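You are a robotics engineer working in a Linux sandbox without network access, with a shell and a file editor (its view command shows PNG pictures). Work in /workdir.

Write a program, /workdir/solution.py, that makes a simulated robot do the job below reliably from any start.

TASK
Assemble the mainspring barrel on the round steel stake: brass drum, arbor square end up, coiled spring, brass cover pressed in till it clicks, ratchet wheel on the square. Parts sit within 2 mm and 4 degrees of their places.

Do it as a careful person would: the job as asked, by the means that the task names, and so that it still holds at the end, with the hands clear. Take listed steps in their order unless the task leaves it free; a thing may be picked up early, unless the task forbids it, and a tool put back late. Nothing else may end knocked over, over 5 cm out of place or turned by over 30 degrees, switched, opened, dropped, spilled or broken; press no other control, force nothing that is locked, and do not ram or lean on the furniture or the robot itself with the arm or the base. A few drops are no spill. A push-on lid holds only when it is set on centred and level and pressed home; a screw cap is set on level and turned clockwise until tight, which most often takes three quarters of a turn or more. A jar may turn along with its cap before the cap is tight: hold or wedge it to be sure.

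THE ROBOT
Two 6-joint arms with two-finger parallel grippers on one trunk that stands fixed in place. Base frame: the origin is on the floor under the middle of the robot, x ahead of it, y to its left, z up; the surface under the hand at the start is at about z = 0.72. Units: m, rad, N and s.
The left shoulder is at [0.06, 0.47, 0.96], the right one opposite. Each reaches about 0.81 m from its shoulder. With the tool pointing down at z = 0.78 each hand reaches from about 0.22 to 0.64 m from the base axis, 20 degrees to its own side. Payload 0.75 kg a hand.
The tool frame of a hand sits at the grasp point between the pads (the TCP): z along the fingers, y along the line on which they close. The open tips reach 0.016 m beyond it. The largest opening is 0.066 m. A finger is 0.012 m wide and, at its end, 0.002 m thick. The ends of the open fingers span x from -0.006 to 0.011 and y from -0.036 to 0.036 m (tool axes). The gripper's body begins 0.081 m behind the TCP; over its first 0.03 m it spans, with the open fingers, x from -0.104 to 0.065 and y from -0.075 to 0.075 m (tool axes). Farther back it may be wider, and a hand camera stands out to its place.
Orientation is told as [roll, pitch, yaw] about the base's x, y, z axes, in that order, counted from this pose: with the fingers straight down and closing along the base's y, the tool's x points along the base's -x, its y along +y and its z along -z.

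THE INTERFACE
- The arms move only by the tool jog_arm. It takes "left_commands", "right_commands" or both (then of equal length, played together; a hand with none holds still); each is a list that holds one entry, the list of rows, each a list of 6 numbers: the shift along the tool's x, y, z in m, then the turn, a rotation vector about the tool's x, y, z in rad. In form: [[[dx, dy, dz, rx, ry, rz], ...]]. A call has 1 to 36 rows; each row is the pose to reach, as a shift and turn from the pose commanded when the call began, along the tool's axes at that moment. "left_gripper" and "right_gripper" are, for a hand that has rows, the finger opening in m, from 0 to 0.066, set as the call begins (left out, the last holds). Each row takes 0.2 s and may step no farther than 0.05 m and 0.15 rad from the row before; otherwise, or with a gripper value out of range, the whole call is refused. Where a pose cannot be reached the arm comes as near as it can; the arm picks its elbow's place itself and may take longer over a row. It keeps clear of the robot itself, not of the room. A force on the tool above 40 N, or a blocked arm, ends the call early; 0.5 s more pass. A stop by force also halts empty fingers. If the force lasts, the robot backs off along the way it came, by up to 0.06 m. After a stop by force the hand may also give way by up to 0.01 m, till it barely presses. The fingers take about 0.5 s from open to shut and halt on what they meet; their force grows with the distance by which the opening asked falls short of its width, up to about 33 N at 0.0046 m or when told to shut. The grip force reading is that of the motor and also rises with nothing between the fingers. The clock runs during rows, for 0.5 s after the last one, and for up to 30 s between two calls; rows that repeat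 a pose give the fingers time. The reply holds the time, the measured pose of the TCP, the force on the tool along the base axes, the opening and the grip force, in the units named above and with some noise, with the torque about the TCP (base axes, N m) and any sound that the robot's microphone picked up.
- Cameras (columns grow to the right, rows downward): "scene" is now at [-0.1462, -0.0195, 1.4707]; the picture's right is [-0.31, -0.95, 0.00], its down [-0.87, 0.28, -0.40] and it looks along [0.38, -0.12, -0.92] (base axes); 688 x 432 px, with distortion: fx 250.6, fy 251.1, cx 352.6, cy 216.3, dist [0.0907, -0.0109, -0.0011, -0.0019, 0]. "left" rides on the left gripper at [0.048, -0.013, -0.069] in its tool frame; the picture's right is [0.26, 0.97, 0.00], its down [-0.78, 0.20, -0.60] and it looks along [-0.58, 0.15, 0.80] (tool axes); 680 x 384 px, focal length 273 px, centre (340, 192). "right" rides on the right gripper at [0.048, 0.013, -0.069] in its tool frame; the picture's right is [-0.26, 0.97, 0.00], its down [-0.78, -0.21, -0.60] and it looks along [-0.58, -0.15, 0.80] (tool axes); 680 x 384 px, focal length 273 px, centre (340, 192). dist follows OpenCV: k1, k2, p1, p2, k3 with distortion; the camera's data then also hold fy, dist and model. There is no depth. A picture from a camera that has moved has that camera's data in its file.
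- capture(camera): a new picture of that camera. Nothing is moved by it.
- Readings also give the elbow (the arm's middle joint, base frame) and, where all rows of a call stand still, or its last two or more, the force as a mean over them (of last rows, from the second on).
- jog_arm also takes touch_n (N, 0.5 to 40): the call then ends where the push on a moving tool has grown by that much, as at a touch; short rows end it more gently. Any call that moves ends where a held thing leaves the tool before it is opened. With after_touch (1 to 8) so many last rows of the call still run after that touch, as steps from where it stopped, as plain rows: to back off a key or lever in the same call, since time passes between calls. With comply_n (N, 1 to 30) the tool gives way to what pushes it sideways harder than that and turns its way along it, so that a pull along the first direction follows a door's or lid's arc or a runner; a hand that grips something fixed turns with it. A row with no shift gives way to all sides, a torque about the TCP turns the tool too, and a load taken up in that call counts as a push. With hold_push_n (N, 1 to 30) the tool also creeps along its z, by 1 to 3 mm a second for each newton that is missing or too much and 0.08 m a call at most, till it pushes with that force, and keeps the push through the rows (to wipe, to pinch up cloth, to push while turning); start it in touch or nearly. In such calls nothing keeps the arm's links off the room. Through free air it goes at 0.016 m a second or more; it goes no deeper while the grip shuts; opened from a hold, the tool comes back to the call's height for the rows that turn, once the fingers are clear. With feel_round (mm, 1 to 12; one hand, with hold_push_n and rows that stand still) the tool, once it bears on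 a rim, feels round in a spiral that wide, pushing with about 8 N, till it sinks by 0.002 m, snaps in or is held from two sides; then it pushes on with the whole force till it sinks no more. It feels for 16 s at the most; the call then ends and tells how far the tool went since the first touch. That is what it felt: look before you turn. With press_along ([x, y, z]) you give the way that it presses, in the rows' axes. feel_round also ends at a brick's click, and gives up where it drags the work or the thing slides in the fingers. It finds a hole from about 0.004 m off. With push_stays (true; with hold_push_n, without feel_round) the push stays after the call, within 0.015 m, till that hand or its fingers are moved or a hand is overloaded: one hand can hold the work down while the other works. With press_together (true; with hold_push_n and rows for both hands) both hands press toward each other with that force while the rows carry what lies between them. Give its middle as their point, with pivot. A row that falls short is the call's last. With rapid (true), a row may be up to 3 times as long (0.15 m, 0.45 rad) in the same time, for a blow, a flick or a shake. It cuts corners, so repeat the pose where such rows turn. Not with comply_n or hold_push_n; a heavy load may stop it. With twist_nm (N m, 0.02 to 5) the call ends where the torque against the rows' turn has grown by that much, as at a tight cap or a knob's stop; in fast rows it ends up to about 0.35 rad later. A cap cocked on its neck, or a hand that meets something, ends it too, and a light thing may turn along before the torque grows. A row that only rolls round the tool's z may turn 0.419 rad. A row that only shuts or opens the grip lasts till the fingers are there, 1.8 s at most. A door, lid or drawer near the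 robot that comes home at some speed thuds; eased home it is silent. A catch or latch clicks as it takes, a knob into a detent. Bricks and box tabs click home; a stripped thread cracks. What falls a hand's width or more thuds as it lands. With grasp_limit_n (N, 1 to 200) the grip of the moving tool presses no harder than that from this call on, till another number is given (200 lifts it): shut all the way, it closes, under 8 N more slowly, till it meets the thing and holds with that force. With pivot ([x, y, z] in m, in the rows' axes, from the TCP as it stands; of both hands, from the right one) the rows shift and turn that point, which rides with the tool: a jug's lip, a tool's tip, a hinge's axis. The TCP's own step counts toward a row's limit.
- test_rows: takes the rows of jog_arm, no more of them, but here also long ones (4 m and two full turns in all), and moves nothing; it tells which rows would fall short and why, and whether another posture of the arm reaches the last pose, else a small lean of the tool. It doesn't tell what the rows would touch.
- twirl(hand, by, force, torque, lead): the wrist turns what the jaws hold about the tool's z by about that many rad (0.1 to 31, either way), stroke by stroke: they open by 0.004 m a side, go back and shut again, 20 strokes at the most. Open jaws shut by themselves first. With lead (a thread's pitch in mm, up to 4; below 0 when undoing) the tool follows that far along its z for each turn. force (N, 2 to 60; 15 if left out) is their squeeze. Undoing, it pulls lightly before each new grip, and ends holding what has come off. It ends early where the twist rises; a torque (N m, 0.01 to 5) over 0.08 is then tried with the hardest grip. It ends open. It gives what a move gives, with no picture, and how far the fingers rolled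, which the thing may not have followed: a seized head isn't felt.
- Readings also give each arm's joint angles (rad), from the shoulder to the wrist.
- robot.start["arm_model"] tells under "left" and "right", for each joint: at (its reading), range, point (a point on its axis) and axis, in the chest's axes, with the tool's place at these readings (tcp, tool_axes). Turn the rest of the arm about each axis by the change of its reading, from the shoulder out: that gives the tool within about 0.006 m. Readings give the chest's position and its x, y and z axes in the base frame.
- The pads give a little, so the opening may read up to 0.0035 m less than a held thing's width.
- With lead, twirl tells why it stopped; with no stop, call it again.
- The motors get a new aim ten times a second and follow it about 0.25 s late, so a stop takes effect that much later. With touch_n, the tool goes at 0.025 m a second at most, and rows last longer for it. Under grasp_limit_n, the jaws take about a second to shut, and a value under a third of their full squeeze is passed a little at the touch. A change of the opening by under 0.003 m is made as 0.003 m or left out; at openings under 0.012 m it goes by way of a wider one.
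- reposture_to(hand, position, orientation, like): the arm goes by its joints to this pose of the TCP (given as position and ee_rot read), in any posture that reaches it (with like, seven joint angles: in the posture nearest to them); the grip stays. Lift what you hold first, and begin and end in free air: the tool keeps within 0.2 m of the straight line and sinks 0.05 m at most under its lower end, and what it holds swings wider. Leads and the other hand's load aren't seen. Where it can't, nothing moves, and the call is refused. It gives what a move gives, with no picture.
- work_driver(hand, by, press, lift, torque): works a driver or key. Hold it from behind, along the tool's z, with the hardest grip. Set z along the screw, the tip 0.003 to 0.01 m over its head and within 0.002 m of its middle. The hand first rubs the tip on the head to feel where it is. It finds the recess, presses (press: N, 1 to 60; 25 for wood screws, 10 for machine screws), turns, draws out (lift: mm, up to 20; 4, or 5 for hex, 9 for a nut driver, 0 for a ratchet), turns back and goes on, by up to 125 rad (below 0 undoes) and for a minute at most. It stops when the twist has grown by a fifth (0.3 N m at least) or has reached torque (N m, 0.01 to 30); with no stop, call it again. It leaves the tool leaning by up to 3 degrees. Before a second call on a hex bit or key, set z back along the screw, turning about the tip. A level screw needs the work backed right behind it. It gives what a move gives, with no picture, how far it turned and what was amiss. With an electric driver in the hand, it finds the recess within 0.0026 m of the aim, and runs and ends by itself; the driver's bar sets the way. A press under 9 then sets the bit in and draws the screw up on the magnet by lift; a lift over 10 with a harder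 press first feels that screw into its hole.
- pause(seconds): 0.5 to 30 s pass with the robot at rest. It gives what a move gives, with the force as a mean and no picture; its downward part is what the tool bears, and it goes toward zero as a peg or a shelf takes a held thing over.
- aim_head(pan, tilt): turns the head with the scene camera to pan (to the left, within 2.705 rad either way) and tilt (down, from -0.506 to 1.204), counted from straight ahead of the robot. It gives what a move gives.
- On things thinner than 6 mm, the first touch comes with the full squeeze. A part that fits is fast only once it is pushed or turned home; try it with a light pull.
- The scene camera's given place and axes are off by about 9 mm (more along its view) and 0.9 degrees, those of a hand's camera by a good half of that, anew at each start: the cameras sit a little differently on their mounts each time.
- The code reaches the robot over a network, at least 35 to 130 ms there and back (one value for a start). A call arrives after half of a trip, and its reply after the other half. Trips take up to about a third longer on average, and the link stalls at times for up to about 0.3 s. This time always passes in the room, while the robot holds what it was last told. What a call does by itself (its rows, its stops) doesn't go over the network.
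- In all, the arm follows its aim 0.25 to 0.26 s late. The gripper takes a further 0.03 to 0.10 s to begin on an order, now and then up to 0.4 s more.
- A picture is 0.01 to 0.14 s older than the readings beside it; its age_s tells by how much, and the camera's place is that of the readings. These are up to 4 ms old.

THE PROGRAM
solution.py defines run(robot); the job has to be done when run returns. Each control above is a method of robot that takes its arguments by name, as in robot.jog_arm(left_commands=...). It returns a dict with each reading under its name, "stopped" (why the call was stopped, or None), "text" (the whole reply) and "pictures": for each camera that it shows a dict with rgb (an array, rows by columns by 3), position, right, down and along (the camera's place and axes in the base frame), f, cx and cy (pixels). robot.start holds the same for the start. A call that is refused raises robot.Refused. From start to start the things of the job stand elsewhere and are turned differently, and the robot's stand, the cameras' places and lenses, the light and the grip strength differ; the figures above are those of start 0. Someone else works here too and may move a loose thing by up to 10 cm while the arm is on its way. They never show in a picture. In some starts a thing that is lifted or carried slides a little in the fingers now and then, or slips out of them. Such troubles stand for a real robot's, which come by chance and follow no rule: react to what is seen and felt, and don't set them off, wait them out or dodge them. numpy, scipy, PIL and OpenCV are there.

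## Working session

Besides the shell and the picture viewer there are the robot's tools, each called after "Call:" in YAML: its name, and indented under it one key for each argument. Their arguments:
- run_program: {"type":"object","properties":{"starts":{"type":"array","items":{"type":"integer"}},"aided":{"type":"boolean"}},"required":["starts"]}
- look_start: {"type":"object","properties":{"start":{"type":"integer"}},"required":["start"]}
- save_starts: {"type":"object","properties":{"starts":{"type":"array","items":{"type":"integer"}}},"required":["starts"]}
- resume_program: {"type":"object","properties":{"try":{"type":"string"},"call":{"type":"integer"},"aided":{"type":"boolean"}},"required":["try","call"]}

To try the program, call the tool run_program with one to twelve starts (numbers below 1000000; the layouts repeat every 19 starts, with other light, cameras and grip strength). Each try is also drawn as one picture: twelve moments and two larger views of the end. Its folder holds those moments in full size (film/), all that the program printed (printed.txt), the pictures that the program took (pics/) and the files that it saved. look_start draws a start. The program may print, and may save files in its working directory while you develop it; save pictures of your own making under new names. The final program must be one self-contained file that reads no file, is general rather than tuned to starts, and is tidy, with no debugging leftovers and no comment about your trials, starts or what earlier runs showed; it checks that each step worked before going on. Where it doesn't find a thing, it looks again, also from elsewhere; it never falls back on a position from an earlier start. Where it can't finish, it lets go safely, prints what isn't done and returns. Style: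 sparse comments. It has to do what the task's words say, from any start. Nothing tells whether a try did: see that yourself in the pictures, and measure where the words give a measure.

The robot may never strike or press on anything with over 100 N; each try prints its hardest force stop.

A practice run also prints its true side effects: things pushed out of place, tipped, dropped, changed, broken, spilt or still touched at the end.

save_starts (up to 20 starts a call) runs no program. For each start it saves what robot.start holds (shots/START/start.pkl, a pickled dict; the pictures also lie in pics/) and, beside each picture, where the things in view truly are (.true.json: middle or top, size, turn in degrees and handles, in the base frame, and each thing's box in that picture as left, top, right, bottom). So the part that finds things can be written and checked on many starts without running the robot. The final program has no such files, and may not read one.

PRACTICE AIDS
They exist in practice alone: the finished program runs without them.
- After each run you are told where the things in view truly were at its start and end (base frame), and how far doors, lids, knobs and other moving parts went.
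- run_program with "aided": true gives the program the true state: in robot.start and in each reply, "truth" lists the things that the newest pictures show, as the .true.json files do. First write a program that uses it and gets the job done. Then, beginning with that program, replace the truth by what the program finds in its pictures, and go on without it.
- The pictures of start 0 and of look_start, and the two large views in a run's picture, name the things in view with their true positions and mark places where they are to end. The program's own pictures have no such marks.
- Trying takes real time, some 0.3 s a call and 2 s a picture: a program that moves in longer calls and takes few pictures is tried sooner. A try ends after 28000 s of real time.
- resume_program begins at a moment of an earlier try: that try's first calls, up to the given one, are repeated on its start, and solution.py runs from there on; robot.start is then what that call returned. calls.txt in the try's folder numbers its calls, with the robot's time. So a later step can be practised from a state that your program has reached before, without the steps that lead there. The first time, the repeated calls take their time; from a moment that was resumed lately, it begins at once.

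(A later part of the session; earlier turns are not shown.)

```bash
cd /workdir && cat src/c_kin.py src/d_arm.py src/e_hand.py
```

```text
class Chain:
    """Kinematics of one arm from the robot's own model."""

    JOINTS = [0, 1, 3, 4, 5, 6]

    def __init__(self, start, side):
        model = start["arm_model"][side]
        chest = pose(proper(np.array(start["chest axes"]).T), 1000 * np.array(start["chest position"]))
        self.at = np.array(model["at"])[self.JOINTS]
        self.range = np.array(model["range"])[self.JOINTS]
        self.point = apply(chest, 1000 * np.array(model["point"])[self.JOINTS])
        self.axis = unit(np.array(model["axis"])[self.JOINTS]) @ chest[:3, :3].T
        self.tool = chest @ pose(proper(np.array(model["tool_axes"]).T), 1000 * np.array(model["tcp"]))
        self.shoulder, elbow, wrist = self.point[[1, 2, 4]]
        self.links = np.linalg.norm(elbow - self.shoulder), np.linalg.norm(wrist - elbow)
        self.wrist_in_tool = apply(inv(self.tool), wrist)

    def forward(self, q):
        """The tool's pose and its Jacobian."""
        R, t, axes, points = np.eye(3), np.zeros(3), [], []
        for a, p, d in zip(self.axis, self.point, q - self.at):
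            axes.append(R @ a)
            points.append(R @ p + t)
            M = rot(a * d)
            R, t = R @ M, R @ (p - M @ p) + t
        T = pose(R, t) @ self.tool
        axes = np.array(axes)
        return T, np.vstack([np.cross(axes, T[:3, 3] - points).T, axes.T])

    def polish(self, T, q):
        q = np.array(q, float)
        for _ in range(8):
            now, J = self.forward(q)
            e = np.r_[T[:3, 3] - now[:3, 3], 200 * rotvec(T[:3, :3] @ now[:3, :3].T)]
            if np.abs(e).max() < 1e-3:
                break
            J[3:] *= 200
            q += np.clip(np.linalg.solve(J.T @ J + 0.01 * np.eye(6), J.T @ e), -0.2, 0.2)
        return q

    def inverse(self, T):
        """Joints for a pose, elbow up and wrist bent down; None where there are none."""
        def turn(axis, a, b):
            a, b = a - axis * (a @ axis), b - axis * (b @ axis)
            return np.arctan2(np.cross(a, b) @ axis, a @ b)

        (upper, fore), ax = self.links, self.axis
        want = apply(T, self.wrist_in_tool) - self.shoulder
        span = np.linalg.norm(want)
        if not 120 < span < upper + fore - 1:
            return None
        elbow, wrist = self.point[2] - self.shoulder, self.point[4] - self.shoulder
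        bend = np.arccos((span ** 2 - upper ** 2 - fore ** 2) / (2 * upper * fore))
        now = turn(ax[2], elbow, wrist - elbow)
        d2 = np.sign(now) * bend - now
        d0 = turn(ax[0], wrist, want)
        d1 = turn(ax[1], elbow + rot(ax[2] * d2) @ (wrist - elbow), rot(-ax[0] * d0) @ want)
        M = (rot(ax[0] * d0) @ rot(ax[1] * d1) @ rot(ax[2] * d2)).T @ T[:3, :3] @ self.tool[:3, :3].T
        now = turn(ax[4], ax[3], ax[5])
        d4 = np.sign(now) * angle_between(ax[3], M @ ax[5]) - now
        d3 = turn(ax[3], rot(ax[4] * d4) @ ax[5], M @ ax[5])
        d5 = turn(ax[5], ax[4], (rot(ax[3] * d3) @ rot(ax[4] * d4)).T @ M @ ax[4])
        q = self.polish(T, wrap(self.at + [d0, d1, d2, d3, d4, d5]))
        inside = (q > self.range[:, 0] + 0.03) & (q < self.range[:, 1] - 0.03)
        return q if inside.all() else None
TIPS = pose(TOOL_DOWN, (2.2, 0, 16))
# Friction keeps each joint this far from its aim: while its angle grows, and while it shrinks.
LAGS = 0.001 * np.array([[-1.5, 4, 1, -4, -2, -4], [1.5, 40, 13, 1, 3, 3]])
JOINT_STIFFNESS = 1000 * np.array([150, 265, 227, 20, 37, 10])


class Arm:
    """One arm, steered by its joints. Its frame lies between the finger tips, z up along the hand, x away from the camera."""

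    def __init__(self, robot, side):
        self.robot, self.side = robot, side
        self.chain = Chain(robot.start, side)
        self.sag = np.eye(4)
        self.learned = np.zeros((2, 6))
        self.read(robot.start)
        self.aim = self.q.copy()

    def read(self, reply):
        self.tool = pose(from_rpy(reply[self.side + "_ee_rot"]), 1000 * np.array(reply[self.side + "_position"]))
        self.q = self.chain.polish(self.tool, np.array(reply[self.side + "_joint angles"])[Chain.JOINTS])
        self.width = 1000 * reply[self.side + "_gripper_width"]
        self.reply = reply  #dev

    @property
    def frame(self):
        return self.tool @ TIPS @ self.sag

    def tool_for(self, frame):
        return frame @ inv(TIPS @ self.sag)

    def joints_for(self, frame):
        return self.chain.inverse(self.tool_for(frame))

    def lags(self, q):
        reach = apart(apply(self.chain.forward(q)[0], self.chain.wrist_in_tool), self.chain.shoulder)
        return LAGS + self.learned + np.outer([2e-5, 6.8e-5], np.eye(6)[1]) * (reach - 450)

    def rows(self, aims):
        back = inv(self.chain.forward(self.aim)[0])
        steps = [back @ self.chain.forward(q)[0] for q in aims]
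        return {self.side + "_commands": [[np.r_[S[:3, 3] / 1000, rotvec(S[:3, :3])].tolist() for S in steps]]}

    def send(self, aims, grip=None, **options):
        """Plays the joint aims and returns all that the robot told."""
        if grip is not None:
            options[self.side + "_gripper"] = float(np.clip(grip, 0, 66)) / 1000
        short, told = [], ""
        for a, b in zip([self.aim, *aims], aims):
            S = inv(self.chain.forward(a)[0]) @ self.chain.forward(b)[0]
            count = 1 + int(max(np.linalg.norm(S[:3, 3]) / 42, np.linalg.norm(rotvec(S[:3, :3])) / 0.13))
            short += list(np.linspace(a, b, count + 1)[1:])
        for i in range(0, len(short), 36):
            before = self.q, self.aim  #dev
            reply = self.robot.jog_arm(**self.rows(short[i:i + 36]), **options)
            self.read(reply)
            self.aim = short[i:i + 36][-1]
            D.MOVES.append((self.side, len(self.robot.log), *before, np.array(short[i:i + 36]), self.q))  #dev
            told += reply["text"]
            if D.extra(reply): D.log("TOLD", D.extra(reply))  #dev
            if reply["stopped"] or "out of reach" in reply["text"]:
                self.resync()
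                raise Trouble(f"the {self.side} arm stopped short: {reply['stopped'] or 'out of reach'}")
        return told

    def resync(self):
        """Rises a little, to a commanded pose that is known."""
        T = shifted(self.tool, 15 * UP)
        self.read(self.robot.reposture_to(hand=self.side, position=(T[:3, 3] / 1000).tolist(), orientation=to_rpy(T[:3, :3])))
        self.aim = self.chain.polish(T, self.q)

    def set_grip(self, width, rows=4, **options):
        return self.send([self.aim] * rows, width, **options)

    def relax(self):
        self.send([self.q - self.lags(self.q).mean(0)] * 2)

    def line(self, frame, step):
        """Joints along the straight way to a pose."""
        start, goal = self.tool @ TIPS, self.tool_for(frame) @ TIPS
        shift, turn = goal[:3, 3] - start[:3, 3], rotvec(goal[:3, :3] @ start[:3, :3].T)
        count = int(np.ceil(max(np.linalg.norm(shift) / step, np.linalg.norm(turn) / 0.06, 0.1)))
        path = [self.q]
        for s in np.arange(1, count + 1) / count:
            path.append(self.chain.polish(pose(rot(turn * s) @ start[:3, :3], start[:3, 3] + shift * s) @ inv(TIPS), path[-1]))
        return path[1:]

    def follow(self, path, grip=None, learn=True):
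        """Takes the joints along a path, aiming ahead of each by what its friction holds back."""
        anchor, aim, aims = self.q, self.aim, []
        way, run = np.zeros(6), np.zeros(6)
        for q in path:
            moves = np.abs(q - anchor) > [0.0004, 0.002, 0.001, 0.0015, 0.0015, 0.005]
            way = np.where(moves, np.sign(q - anchor), way)
            run = run * (run * way > 0) + moves * (q - anchor)
            anchor = np.where(moves, q, anchor)
            aim = np.where(way == 0, aim, q - np.where(way > 0, *self.lags(q)))
            aims.append(aim)
        told = self.send(aims + [aim], grip)
        if learn:
            self.learned += 0.25 * np.array([run > 0.015, run < -0.015]) * np.clip(self.q - path[-1], -0.006, 0.006)
        return told

    def glide(self, frame, step=12.0, **options):
        return self.follow(self.line(frame, step), **options)

    def sink(self, frame, give, step=1.3):
        """Goes down to a pose bit by bit. Tells whether it got there, or was held back by more than give."""
        path = self.line(frame, step)
        while path:
            self.follow(path[:3], learn=False)
            behind = [self.frame[2, 3] - (self.chain.forward(q)[0] @ TIPS)[2, 3] for q in path]
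            D.log("  sink", self.frame[:3, 3] - frame[:3, 3], behind[:3][-1], "lag", 1000 * (self.q - self.aim))  #dev
            if behind[:3][-1] > give:
                return False
            path = [q for q, gap in zip(path[3:], behind[3:]) if gap > 0]
        return True

    def levers(self, point):
        """How a point of the hand moves with each joint."""
        T, J = self.chain.forward(self.q)
        return J[:3] + np.cross(J[3:].T, point - T[:3, 3]).T

    def lean_on(self, force, point):
        """The change of aim that adds this force at a point of the hand."""
        return self.levers(point).T @ force / JOINT_STIFFNESS

    def trim(self, goal, across=0.5, height=0.8, tries=6, point=(0, 0, 0)):
        """Brings a point of the hand to a place by the readings, moving as few joints as it can."""
        push = np.zeros(6)
        for _ in range(tries):
            now = apply(self.frame, point)
            miss = goal - now
            D.log("  trim", -miss, "lag", 1000 * (self.q - self.aim))  #dev
            if apart(goal, now) < across and abs(miss[2]) < height:
                return True
            J = self.levers(now)
            wrist = max((3, 4), key=lambda j: abs(np.linalg.det(J[:, [0, 1, j]])))
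            step = np.zeros(6)
            step[[0, 1, wrist]] = np.linalg.solve(J[:, [0, 1, wrist]], miss)
            if abs(J[2, 1] * step[1]) < 0.7 * height:
                step[1] = 0
                step[[0, wrist]] = np.linalg.solve(J[:2, [0, wrist]], miss[:2])
            step *= np.abs(step) * np.linalg.norm(J, axis=0) > 0.5 * across
            push *= np.sign(push) == np.sign(step)
            before = self.q
            self.send([np.where(step == 0, self.aim, self.q + step + push - np.where(step > 0, *self.lags(self.q)))] * 2)
            stuck = (self.q - before) * np.sign(step) < 0.4 * np.abs(step)
            push = stuck * (push + np.sign(step) * [0.001, 0.004, 0, 0.002, 0.0025, 0])
        D.log("  trim end", apply(self.frame, point) - goal)  #dev
        return False

    def reaches(self, frames):
        aims = [self.joints_for(frame) for frame in frames]
        aims = [*np.linspace(self.aim, aims[0], 7)[1:], *aims[1:]]
        return "fall short" not in self.robot.test_rows(**self.rows(aims))["text"]

    def travel(self, frame, grip=None):
        """Swings to a pose by the joints, never lower than the way's ends."""
        goal = self.joints_for(frame)
        if goal is None:
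            raise Trouble("a pose is out of reach")
        floor = min(self.frame[2, 3], frame[2, 3])
        path, last = [], self.tool
        fine = int(np.abs(goal - self.q).max() / 0.015) + 2
        for i in range(1, fine + 1):
            q = self.q + (goal - self.q) * i / fine
            T = self.chain.forward(q)[0]
            T = shifted(T, UP * max(0.0, floor - (T @ TIPS)[2, 3]))
            gentle = min(1.0, 0.4 + 0.3 * len(path), 0.3 + 0.06 * (fine - i))
            if i == fine or np.linalg.norm(T[:3, 3] - last[:3, 3]) > 18 * gentle \
                    or np.linalg.norm(rotvec(T[:3, :3].T @ last[:3, :3])) > 0.085 * gentle:
                path.append(self.chain.polish(T, q))
                last = T
        self.follow(path, grip)
class Hand(Arm):
    """An arm with its camera, and the part that it holds."""

    def __init__(self, robot, side):
        super().__init__(robot, side)
        picture = robot.start["pictures"][side]
        camera = pose(proper(np.c_[picture["right"], picture["down"], picture["along"]]), 1000 * np.array(picture["position"]))
        self.nominal = self.tips = inv(camera) @ self.tool @ TIPS
        self.outward = 1 if side == "left" else -1
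        self.cargo = self.held = None

    @property
    def camera(self):
        return self.frame @ inv(self.tips)

    def picture(self):
        return View(self.robot.capture(camera=self.side)["pictures"][self.side])

    def park(self, grip=None):
        aside = pose(rot([0, 0.3, 0]), (400, 520 * self.outward, 1000))
        if np.linalg.norm((aside - self.frame)[:3, 3]) > 40:
            self.travel(aside, grip)

    def calibrate(self, shots):
        """Finds where the finger tips are in the camera's frame, from pictures and their openings."""
        prior = Prior(self.nominal, 8, 8, 0.006, 0.006)
        shots = [(view, finger_tips(width)) for view, width in shots]
        tries = [view.fit(shape, T, prior, (4, 3, 2, 1.4, 1, 0.7, 0.5, 0.4))
                 for view, shape in shots for T in view.candidates(shape, self.nominal, 22, 14, count=2)]
        score, self.tips = best([(0.0, self.nominal)] + [(np.mean([view.score(shape, T) for view, shape in shots]), T) for T in tries])
        D.log("calibrated", self.side, score, (inv(self.nominal) @ self.tips)[:3, 3])  #dev
        return score

    def look(self):
        """A picture without the fingers."""
        view = self.picture()
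        for side in (-1, 1):
            view = view.without(view.hull(apply(self.tips, np.vstack([finger_corners(self.width, side, back) for back in (0, 62)]))))
        return view

    def level(self, T):
        """Corrects the readings by a thing that stands upright at this pose in the camera's frame."""
        self.sag = self.sag @ pose(swing((inv(self.tips) @ T)[:3, 2], self.frame[2, :3]))

    def holds(self):
        return self.cargo is not None and abs(self.width - PARTS[self.cargo].width) < 3.5

    def grip(self, name, place):
        self.set_grip(0, 6)
        held = inv(self.frame) @ place
        self.cargo, self.held = name, shifted(held, [0, -apply(held, UP * PARTS[name].grasp)[1], 0])
        D.log("gripped", self.width, inv(held)[:3, 3], self.reply[self.side + "_finger_force"])  #dev
        if not self.holds():
            raise Trouble(f"the {name} was not gripped")

    def let_go(self):
        self.relax()
        self.set_grip(self.width + (8 if self.cargo == "arbor" else 14))
        self.cargo = self.held = None

    def rise(self, z):
        """Straight up, slowly at first, till the tips or what they hold are at this height."""
        for most, step in ((18, 3), (np.inf, 10)):
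            short = z - (self.frame @ self.held if self.cargo else self.frame)[2, 3]
            if short > 3:
                self.glide(shifted(self.frame, UP * min(short, most)), step)

    def look_past_cargo(self):
        """Finds how the part sits in the fingers now, and returns the rest of the picture."""
        view = self.look()
        if self.cargo is None:
            return view
        shape = SHAPES[self.cargo]
        fit, T = recognise(view, self.cargo, shape, self.tips @ self.held, 4, 3, 0.04)
        D.log("held", self.cargo, fit, inv(inv(self.tips) @ T)[:3, 3], "tilt", np.degrees(np.arcsin((inv(self.tips) @ T)[:2, 2])), "spin", np.degrees(heading(inv(self.tips) @ T)), "w", self.width)  #dev
        if fit < 1 or not self.holds():
            raise Trouble(f"the {self.cargo} does not sit well in the fingers")
        self.held = inv(self.tips) @ T
        return view.without(view.silhouette(shape, T) | view.hull(apply(T, SAW)) * (self.cargo == "ratchet"))
```

```bash
cd /workdir && cat src/f_plan.py src/g_survey.py src/h_job.py
```

```text
LEAN = 0.45
CLEAR = 92.0
YAWS = np.arange(48) * np.pi / 24


def planned_hold(name):
    return inv(pose(rot([0, LEAN, 0]), UP * PARTS[name].grasp))


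def stance(yaw, point, held):
    """The hand's pose that has a part, held like this, upright at a point."""
    R = swing(held[:3, 2], UP)
    R = rot(UP * (yaw - heading(R))) @ R
    return pose(R, point - R @ held[:3, 3])


def strain(q):
    """How badly a posture suits fine work: stretched, near a joint's end, or with a wrist that can flop."""
    excess = [0.9 - q[2], 0.8 - q[4], q[4] - 1.9, abs(q[5]) - 2.6, abs(q[3]) - 1.0, 0.25 - abs(q[3])]
    return np.sum((np.maximum(excess, 0) * [6, 4, 5, 4, 2, 2]) ** 2)


def crowding(frame, opening, obstacles):
    """How near the fingers and the gripper's body come to the points."""
    x, y, z = apply(inv(frame), obstacles).T
    fingers = np.max([np.abs(x) - 5 - 0.35 * z, np.abs(y) - opening / 2 - 2 - 0.42 * z, -z], 0)
    body = np.max([97 - z, x - 106, -63 - x, np.abs(y) - 75], 0)
    return (max(0.0, 20 - np.minimum(fingers, body).min(initial=99)) / 5) ** 2


def effort(hand, frames):
    joints = [hand.joints_for(frame) for frame in frames]
    if any(q is None for q in joints) or np.ptp(joints, axis=0).max() > 2:
        return np.inf
    return max(strain(q) for q in joints) + 0.05 * np.abs(joints[0] - hand.q).sum()
TABLE = 720.0
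# A thing's radius and middle height as seen from afar; its tint (red over blue, green, lightness) and that tint's spread.
Look = namedtuple("Look", "radius height tint spread")
LOOKS = {
    "stake": Look(42, 16, (0.0, -0.006, -0.2), (0.06, 0.014, 0.3)),
    "drum": Look(28, 11, (0.36, 0.04, -0.35), (0.09, 0.022, 0.5)),
    "arbor": Look(35, 12, (0.11, -0.024, -0.5), (0.08, 0.013, 0.35)),
    "spring": Look(22, 8, (-0.09, -0.033, -0.95), (0.08, 0.025, 0.4)),
    "cover": Look(22, 2, (0.19, 0.04, -0.05), (0.08, 0.014, 0.35)),
    "ratchet": Look(16, 3, (0.015, -0.005, -0.2), (0.06, 0.014, 0.35)),
}


def tints(rgb):
    red, green, blue = np.moveaxis(rgb, -1, 0)
    total = red + green + blue + 30
    return np.stack([(red - blue) / total, (green - (red + blue) / 2) / total, np.log(total)], -1)


def ring_mean(image, inner, outer):
    """Around each pixel. Complex values are directions at twice their angle, and count as far as they point outward."""
    span = np.arange(-int(outer) - 1, int(outer) + 2)
    z = span + 1j * span[:, None]
    kernel = 1.0 * (np.abs(z) >= inner) * (np.abs(z) <= outer)
    kernel = kernel / kernel.sum() * (np.exp(2j * np.angle(z)) if np.iscomplexobj(image) else 1)
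    return cv2.filter2D(image.real, -1, kernel.real) + cv2.filter2D(image.imag, -1, kernel.imag)


class Survey:
    """The head camera's picture as a map of the table."""

    CELL = 2.0

    def __init__(self, picture):
        self.eye = 1000 * np.array(picture["position"])
        x, y = np.mgrid[190:760:self.CELL, -500:500:self.CELL]
        self.grid = np.dstack([x, y, np.full_like(x, TABLE)])
        rays = (self.grid - self.eye).reshape(-1, 3) @ proper(np.c_[picture["right"], picture["down"], picture["along"]])
        K = np.array([[picture["f"], 0, picture["cx"] - 0.5], [0, picture.get("fy", picture["f"]), picture["cy"] - 0.5], [0, 0, 1]])
        uv = cv2.projectPoints(rays, np.zeros(3), np.zeros(3), K, np.array(picture.get("dist", np.zeros(5)), float))[0]
        top = sample(picture["rgb"].astype(np.float32), uv.reshape(*x.shape, 2))
        gx, gy = slopes(cv2.GaussianBlur(top @ COLOUR_AXES.T, (0, 0), 1.0))
        self.edges = ((gx + 1j * gy) ** 2).sum(2) / ((gx ** 2 + gy ** 2).sum(2) + 9)
        self.tint = tints(top)
        middle = np.median(self.tint[(x > 300) & (x < 600) & (np.abs(y) < 300)], axis=0)
        self.tint -= middle * [0, 1, 1]

    def find(self, name, doubted):
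        """The likeliest place of a thing. Doubted holds the middles and radii of areas that count less."""
        look = LOOKS[name]
        alike = np.exp(-0.5 * (((self.tint - look.tint) / look.spread) ** 2).sum(2)).astype(np.float32)
        r = look.radius / self.CELL
        response = np.maximum(ring_mean(alike, 0, r) - 1.5 * ring_mean(alike, 1.1 * r + 2, 1.1 * r + 8), 0)
        response *= ring_mean(self.edges, 0.85 * r - 0.7, 1.15 * r + 0.7)
        feet = self.grid + (self.eye - self.grid) * [1, 1, 0] * look.height / (self.eye[2] - TABLE)
        for point, radius in doubted:
            response[apart(np.moveaxis(feet, -1, 0), point) < radius] *= 0.2
        self.peak = response.max()  #dev
        return feet.reshape(-1, 3)[response.argmax()]
class Job:
    """Keeps where the things are, and takes the parts to the stake one by one."""

    def __init__(self, robot):
        self.robot = robot
        self.hands = self.fitter, self.helper = [Hand(robot, side) for side in ("left", "right")]
        self.places = {}
        self.seats = {"stake": np.eye(4)}
        self.doubted = {name: [] for name in LOOKS}
        self.survey_error = np.zeros(3)
        self.stake_yaw = None
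        self.random = np.random.default_rng(0)
        self.setbacks = 0

    # Finding things

    def survey(self, names):
        for hand in self.hands:
            hand.park()
        self.robot.aim_head(pan=0.25 * np.sin(2.0 * self.setbacks), tilt=0.95)
        table = Survey(self.robot.capture(camera="scene")["pictures"]["scene"])
        for name in names:
            others = [(T[:3, 3], 25 + 0.5 * LOOKS[n].radius) for n, T in self.places.items() if n != name and n in LOOKS]
            spot = table.find(name, [(p - self.survey_error, r) for p, r in self.doubted[name] + others])
            self.places[name] = pose(p=spot + self.survey_error + UP * 10 * (name == "arbor"))
            D.log("survey", name, self.places[name][:3, 3], table.peak, D.truth(name))  #dev

    def shape(self, name):
        if name == "stake":
            return Group([(SHAPES[n], T) for n, T in self.seats.items()])
        return SHAPES["arbor in block" if name == "arbor" else name]

    def obstacles(self, without):
        return np.vstack([apply(T, self.shape(n).corners()) for n, T in self.places.items() if n != without])

    def refind(self, hand, view, name, reach, depth, tilt, least=1.0):
        """Updates a thing's place from a picture. Tells whether it was there."""
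        if name == "spring":
            tilt = 0.002
        fit, T = recognise(view, name, self.shape(name), inv(hand.camera) @ self.places[name], reach, depth, tilt)
        taken = any(apart(apply(hand.camera, T[:3, 3]), U[:3, 3]) < 25 for n, U in self.places.items() if n != name and reach > 60)
        old = self.places[name]  #dev
        if fit > least and not taken:
            hand.level(T)
            self.places[name] = hand.camera @ T
        D.log("refind", name, fit, "d", self.places[name][:3, 3] - old[:3, 3], "sag", np.degrees(rotvec(hand.sag[:3, :3])), "at", self.places[name][:3, 3])  #dev
        return fit > least and not taken

    def seek(self, hand, view, name):
        if not (self.refind(hand, view, name, 45, 10, 0.07) or self.refind(hand, view, name, 130, 10, 0.07, least=1.45)):
            self.doubted[name].append((self.places[name][:3, 3], 35))
            raise Lost(name)

    def inspect(self):
        """Looks at the stake from just beside its axis. Returns the fit and the pose on the stake of each part."""
        hand = self.fitter
        for _ in range(4):
            spot = self.places["stake"][:3, 3]
            if self.stake_yaw is None:
                self.stake_yaw = self.choose_yaw(hand, spot, planned_hold("drum"), (CLEAR, 20), self.obstacles("stake"))
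            held = hand.held if hand.cargo else planned_hold("cover")
            aside = rot(UP * self.stake_yaw) @ [0.8, -0.6 * hand.outward, 0] * (15 + LOOKS[hand.cargo].radius if hand.cargo else 20)
            hand.travel(stance(self.stake_yaw, spot + aside + UP * CLEAR, held), None if hand.cargo else 66)
            view = hand.look_past_cargo()
            self.seek(hand, view, "stake")
            if apart(spot, self.places["stake"][:3, 3]) < 15:
                break
            self.stake_yaw = None
        found = {name: self.fit_on_stake(view, name) for name in self.seats}
        stake = found.pop("stake")[1]
        found = {name: (fit, inv(stake) @ T) for name, (fit, T) in found.items()}
        self.places["stake"] = hand.camera @ stake
        for name, (fit, S) in found.items():
            D.log("  seat", name, fit, S[:3, 3], "tilt", np.degrees(S[:2, 2]), "spin", np.degrees(heading(self.places["stake"] @ S)), D.truth(name))  #dev
            if fit > 1 and name != "spring" and apart(S[:3, 3], (0, 0)) < 2:
                self.seats[name] = pose(S[:3, :3], np.r_[S[:2, 3], PARTS[name].seat])
        D.show(view, [(self.shape("stake"), inv(hand.camera) @ self.places["stake"])], "stack")  #dev
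        return found

    def fit_on_stake(self, view, name):
        screens = [(SHAPES[n], inv(self.seats[name]) @ T) for n, T in self.seats.items() if n != name]
        T = inv(self.fitter.camera) @ self.places["stake"] @ self.seats[name]
        spin = 0.1 if name in KEYED else 1e-4
        prior = Prior(T, 0.2, 0.1, 0.04, spin, 12) if name == "arbor" else Prior(T, 1, 0.2 if name == "stake" else 2, 5e-4, spin)
        score, T = (view.softened(1.0) if name == "spring" else view).settle(Group([(SHAPES[name], np.eye(4))], screens), T, prior)
        return score / 0.28, T

    def take_bearings(self):
        """Finds the stake, and from two sights of it how the fitting hand is turned against its readings."""
        hand, guess = self.fitter, self.places["stake"][:3, 3]
        self.inspect()
        error = (self.places["stake"][:3, 3] - guess) * [1, 1, 0]
        if np.linalg.norm(error) < 45:
            self.survey_error = self.survey_error + error
            self.places.update({n: shifted(T, error) for n, T in self.places.items() if n != "stake"})
        sights = []
        for way in (-1, 1):
            hand.glide(stance(self.stake_yaw, self.places["stake"][:3, 3] + UP * CLEAR + way * 25 * hand.frame[:3, 1], planned_hold("cover")))
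            if self.refind(hand, hand.look(), "stake", 12, 3, 0.002):
                sights.append(complex(*(hand.frame - self.places["stake"])[:2, 3]))
                sights.append(complex(*hand.frame[:2, 3]))
        if len(sights) == 4:
            turn = np.angle((sights[3] - sights[1]) / (sights[2] - sights[0]))
            hand.sag = hand.sag @ pose(rot(hand.frame[2, :3] * turn))
            D.log("yaw error", np.degrees(turn))  #dev

    # Fetching

    def choose_yaw(self, hand, point, held, heights, obstacles, opening=66, yaws=YAWS, extra=lambda yaw: 0.0):
        """The way to turn the hand that is best for work at these heights over a point."""
        options = []
        for yaw in yaws:
            frames = [stance(yaw, point + UP * z, held) for z in heights]
            cost = effort(hand, frames)
            if cost < np.inf:
                cost += crowding(frames[-1], opening, obstacles) + extra(yaw) + 0.3 * self.setbacks * self.random.random()
                options.append((cost, yaw, frames))
        for cost, yaw, frames in sorted(options, key=lambda option: option[0]):
            if cost < np.inf and hand.reaches([frames[0], shifted(frames[-1], -20 * UP)]):
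                D.log("yaw", hand.side, yaw, "cost", cost, hand.joints_for(frames[-1]))  #dev
                return yaw
        raise Trouble("no pose of the hand reaches there")

    def square_cost(self, yaw):
        """The strain at the stake with the ratchet wheel turned to the arbor's square, if it is picked up at this yaw."""
        stake = self.places["stake"]
        yaw += heading(stake @ self.seats["arbor"]) - heading(self.places["ratchet"])
        return min(effort(self.fitter, [stance(yaw + k * np.pi / 2, stake[:3, 3] + UP * 70, planned_hold("ratchet"))]) for k in range(4))

    def grasp(self, hand, name):
        part, held = PARTS[name], planned_hold(name)
        opening = min(66, part.width + 18)
        extra = self.square_cost if name == "ratchet" and hand is self.fitter else lambda yaw: 0.0

        def over(z):
            return stance(yaw, self.places[name][:3, 3] + UP * z, held)

        for look in range(4):
            high = TABLE + CLEAR + 10 - part.grasp - self.places[name][2, 3]
            yaw = self.choose_yaw(hand, self.places[name][:3, 3], held, (high, 0), self.obstacles(name), opening, extra=extra)
            if look and abs(wrap(yaw - heading(hand.frame))) < 0.3 and apart(hand.frame[:3, 3], over(0)[:3, 3]) < 30:
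                break
            hand.travel(over(high), grip=66)
            self.seek(hand, hand.look(), name)
        hand.glide(over(part.top + 12 - part.grasp))
        if not self.refind(hand, hand.look(), name, 12, 4, 0.02):
            raise Lost(name)
        hand.glide(over(3), step=4, grip=opening)
        self.refind(hand, hand.look(), name, 4, 2, 0.02)
        hand.trim(over(0)[:3, 3], 1.0, 1.0)
        hand.grip(name, self.places[name])

    def pick(self, hand, name):
        self.grasp(hand, name)
        if name == "arbor":
            self.places["block"] = self.places[name] @ lifted(-10)
        hand.rise(TABLE + CLEAR)
        hand.look_past_cargo()

    def free_spot(self, name):
        """A bare spot among the things, which both hands reach."""
        outline = cv2.convexHull(np.array([T[:2, 3] for T in self.places.values()], np.float32))
        obstacles = self.obstacles(name)
        options = []
        for x, y in np.mgrid[200:700:10, -300:300:10].reshape(2, -1).T.astype(float):
            faults = [70 - apart(obstacles.T, (x, y)).min(), -cv2.pointPolygonTest(outline, (x, y), True) - 15,
                      apart(self.fitter.chain.shoulder, (x, y)) - 590, apart(self.helper.chain.shoulder, (x, y)) - 620]
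            options.append((-np.maximum(faults, 0) @ [3, 3, 1, 1], np.array([x, y, self.places[name][2, 3]])))
        return best(options)[1]

    def put_down(self, hand):
        name = hand.cargo
        spot = self.free_spot(name)
        D.log("spot", spot)  #dev
        yaw = self.choose_yaw(hand, spot, hand.held, (CLEAR, 0), self.obstacles(name), PARTS[name].width + 14)
        hand.travel(stance(yaw, spot + UP * CLEAR, hand.held))
        hand.glide(stance(yaw, spot + UP * 22, hand.held))
        if hand.sink(stance(yaw, spot - UP * 35, hand.held), 5):
            raise Trouble("the table was not felt")
        self.places[name] = hand.frame @ hand.held
        hand.let_go()
        hand.rise(TABLE + CLEAR)

    def fetch(self, name):
        far, near = (apart(self.places[name][:3, 3], hand.chain.shoulder) for hand in (self.fitter, self.helper))
        if far > max(660, near):
            self.fitter.park()
            if not self.helper.cargo:
                self.pick(self.helper, name)
            self.put_down(self.helper)
        self.helper.park()
        self.pick(self.fitter, name)

    # Fitting

    def axis_point(self, name, z):
        """The point, z over the table, on the axis that the part goes onto."""
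        stake = self.places["stake"]
        if name in ("cover", "ratchet"):
            point = apply(stake @ self.seats["arbor"], UP * PARTS["arbor"].top)
        else:
            point = (stake @ self.seats.get("drum", np.eye(4)))[:3, 3]
        return np.r_[point[:2], stake[2, 3] + z]

    def over_axis(self, z):
        """The fitting hand's pose that has its part on the axis, z over the table."""
        hand = self.fitter
        frame = stance(self.stake_yaw, self.axis_point(hand.cargo, z), hand.held)
        if hand.cargo == "ratchet":
            turn = wrap(heading(self.places["stake"] @ self.seats["arbor"]) - heading(frame @ hand.held), np.pi / 2)
            frame = stance(self.stake_yaw + turn, self.axis_point(hand.cargo, z), hand.held)
        return frame

    def height(self):
        return (self.fitter.frame @ self.fitter.held - self.places["stake"])[2, 3]

    def state(self, tag):  #dev
        hand = self.fitter  #dev
        D.log(tag, (hand.frame @ hand.held)[:3, 3] - self.axis_point(hand.cargo, 0), "lag", 1000 * (hand.q - hand.aim), hand.reply[hand.side + "_contact_force"])  #dev

    def line_up(self, z, across, height):
        hand = self.fitter
        hand.glide(self.over_axis(z + 3), step=4)
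        if not self.refind(hand, hand.look_past_cargo(), "stake", 6, 1, 5e-4, least=0.8):
            raise Trouble("the stake was not seen past the part")
        hand.trim(self.axis_point(hand.cargo, z), across, height, 8, hand.held[:3, 3])

    def stir(self, force):
        hand = self.fitter
        point = (hand.frame @ hand.held)[:3, 3]
        sizes = [min(force, 0.4 * i, 0.6 * (34 - i)) for i in range(35)]
        hand.send([hand.aim + hand.lean_on(rot(UP * 0.6 * i)[0] * size, point) * [1, 0, 0, 1, 1, 0] for i, size in enumerate(sizes)])

    def enter(self, name):
        hand, part = self.fitter, PARTS[name]
        if name == "ratchet":
            yaws = heading(self.over_axis(CLEAR)) + np.arange(4) * np.pi / 2
            self.stake_yaw = self.choose_yaw(hand, self.axis_point(name, 0), hand.held, (CLEAR, part.seat), self.obstacles(name), 30, yaws)
        self.inspect()
        if name == "spring":
            self.line_up(PARTS["cover"].entry + 5, 1.5, 3)
        elif part.entry < 70:
            hand.glide(self.over_axis(CLEAR - 20))
        self.line_up(part.entry + 2.5, 0.5, 1.2)
        hand.picture()  #dev
        hand.sink(self.over_axis(part.entry - 7), 4)
        self.state("down")  #dev
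        for force in (1.5, 2.5, 3.5, 4.5, 3, 4, 5):
            if self.height() < part.entry - (5 if name == "spring" else 2.5):
                return
            hand.picture()  #dev
            self.stir(force)
            self.state("stirred")  #dev
        raise Trouble(f"the {name} did not go in")

    def press(self):
        hand = self.fitter
        for _ in range(11):
            step = hand.lean_on(-2.5 * UP, (hand.frame @ hand.held)[:3, 3])
            told = hand.send([hand.aim + step * s for s in (0.33, 0.67, 1)])
            self.state("press")  #dev
            if "snap" in told or "click" in told:
                return
        raise Trouble("the cover did not click")

    def seat(self, name):
        hand, part = self.fitter, PARTS[name]
        hand.sink(self.over_axis(41 if name == "spring" else part.seat - 3), 4)
        self.state("end")  #dev
        if name == "cover":
            self.press()
        self.seats[name] = spun(heading(inv(self.places["stake"]) @ hand.frame @ hand.held)) @ lifted(part.seat)
        del self.places[name]
        hand.let_go()
        hand.rise(TABLE + CLEAR)
        self.inspect()

    def recover(self, trouble):
        D.log("TROUBLE", repr(trouble))  #dev
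        print("trouble:", trouble)  #dev
        self.setbacks += 1
        for hand in self.hands:
            if hand.cargo and not hand.holds():
                self.places[hand.cargo] = pose(p=np.r_[(hand.frame @ hand.held)[:2, 3], TABLE])
                hand.let_go()
            hand.rise(TABLE + CLEAR)
        if isinstance(trouble, Lost):
            self.survey([trouble.name])

    def persist(self, step, *args):
        self.setbacks = 0
        while True:
            try:
                return step(*args)
            except Trouble as trouble:
                if self.setbacks > 3:
                    raise
                self.recover(trouble)

    def fit(self, name):
        if not self.fitter.cargo:
            self.fetch(name)
        self.enter(name)
        self.seat(name)

    def assemble(self):
        for hand in self.hands:
            shots = [(View(self.robot.start["pictures"][hand.side]), hand.width)]
            hand.resync()
            hand.park(grip=40)
            shots.append((hand.picture(), hand.width))
            hand.set_grip(66)
            hand.calibrate(shots + [(hand.picture(), hand.width)])
        self.survey(LOOKS)
        self.fitter, self.helper = sorted(self.hands, key=lambda hand: apart(hand.chain.shoulder, self.places["stake"][:3, 3]))
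        self.persist(self.take_bearings)
        for name in PARTS:
            D.log("=====", name)  #dev
            self.persist(self.fit, name)
        self.fitter.park()
```

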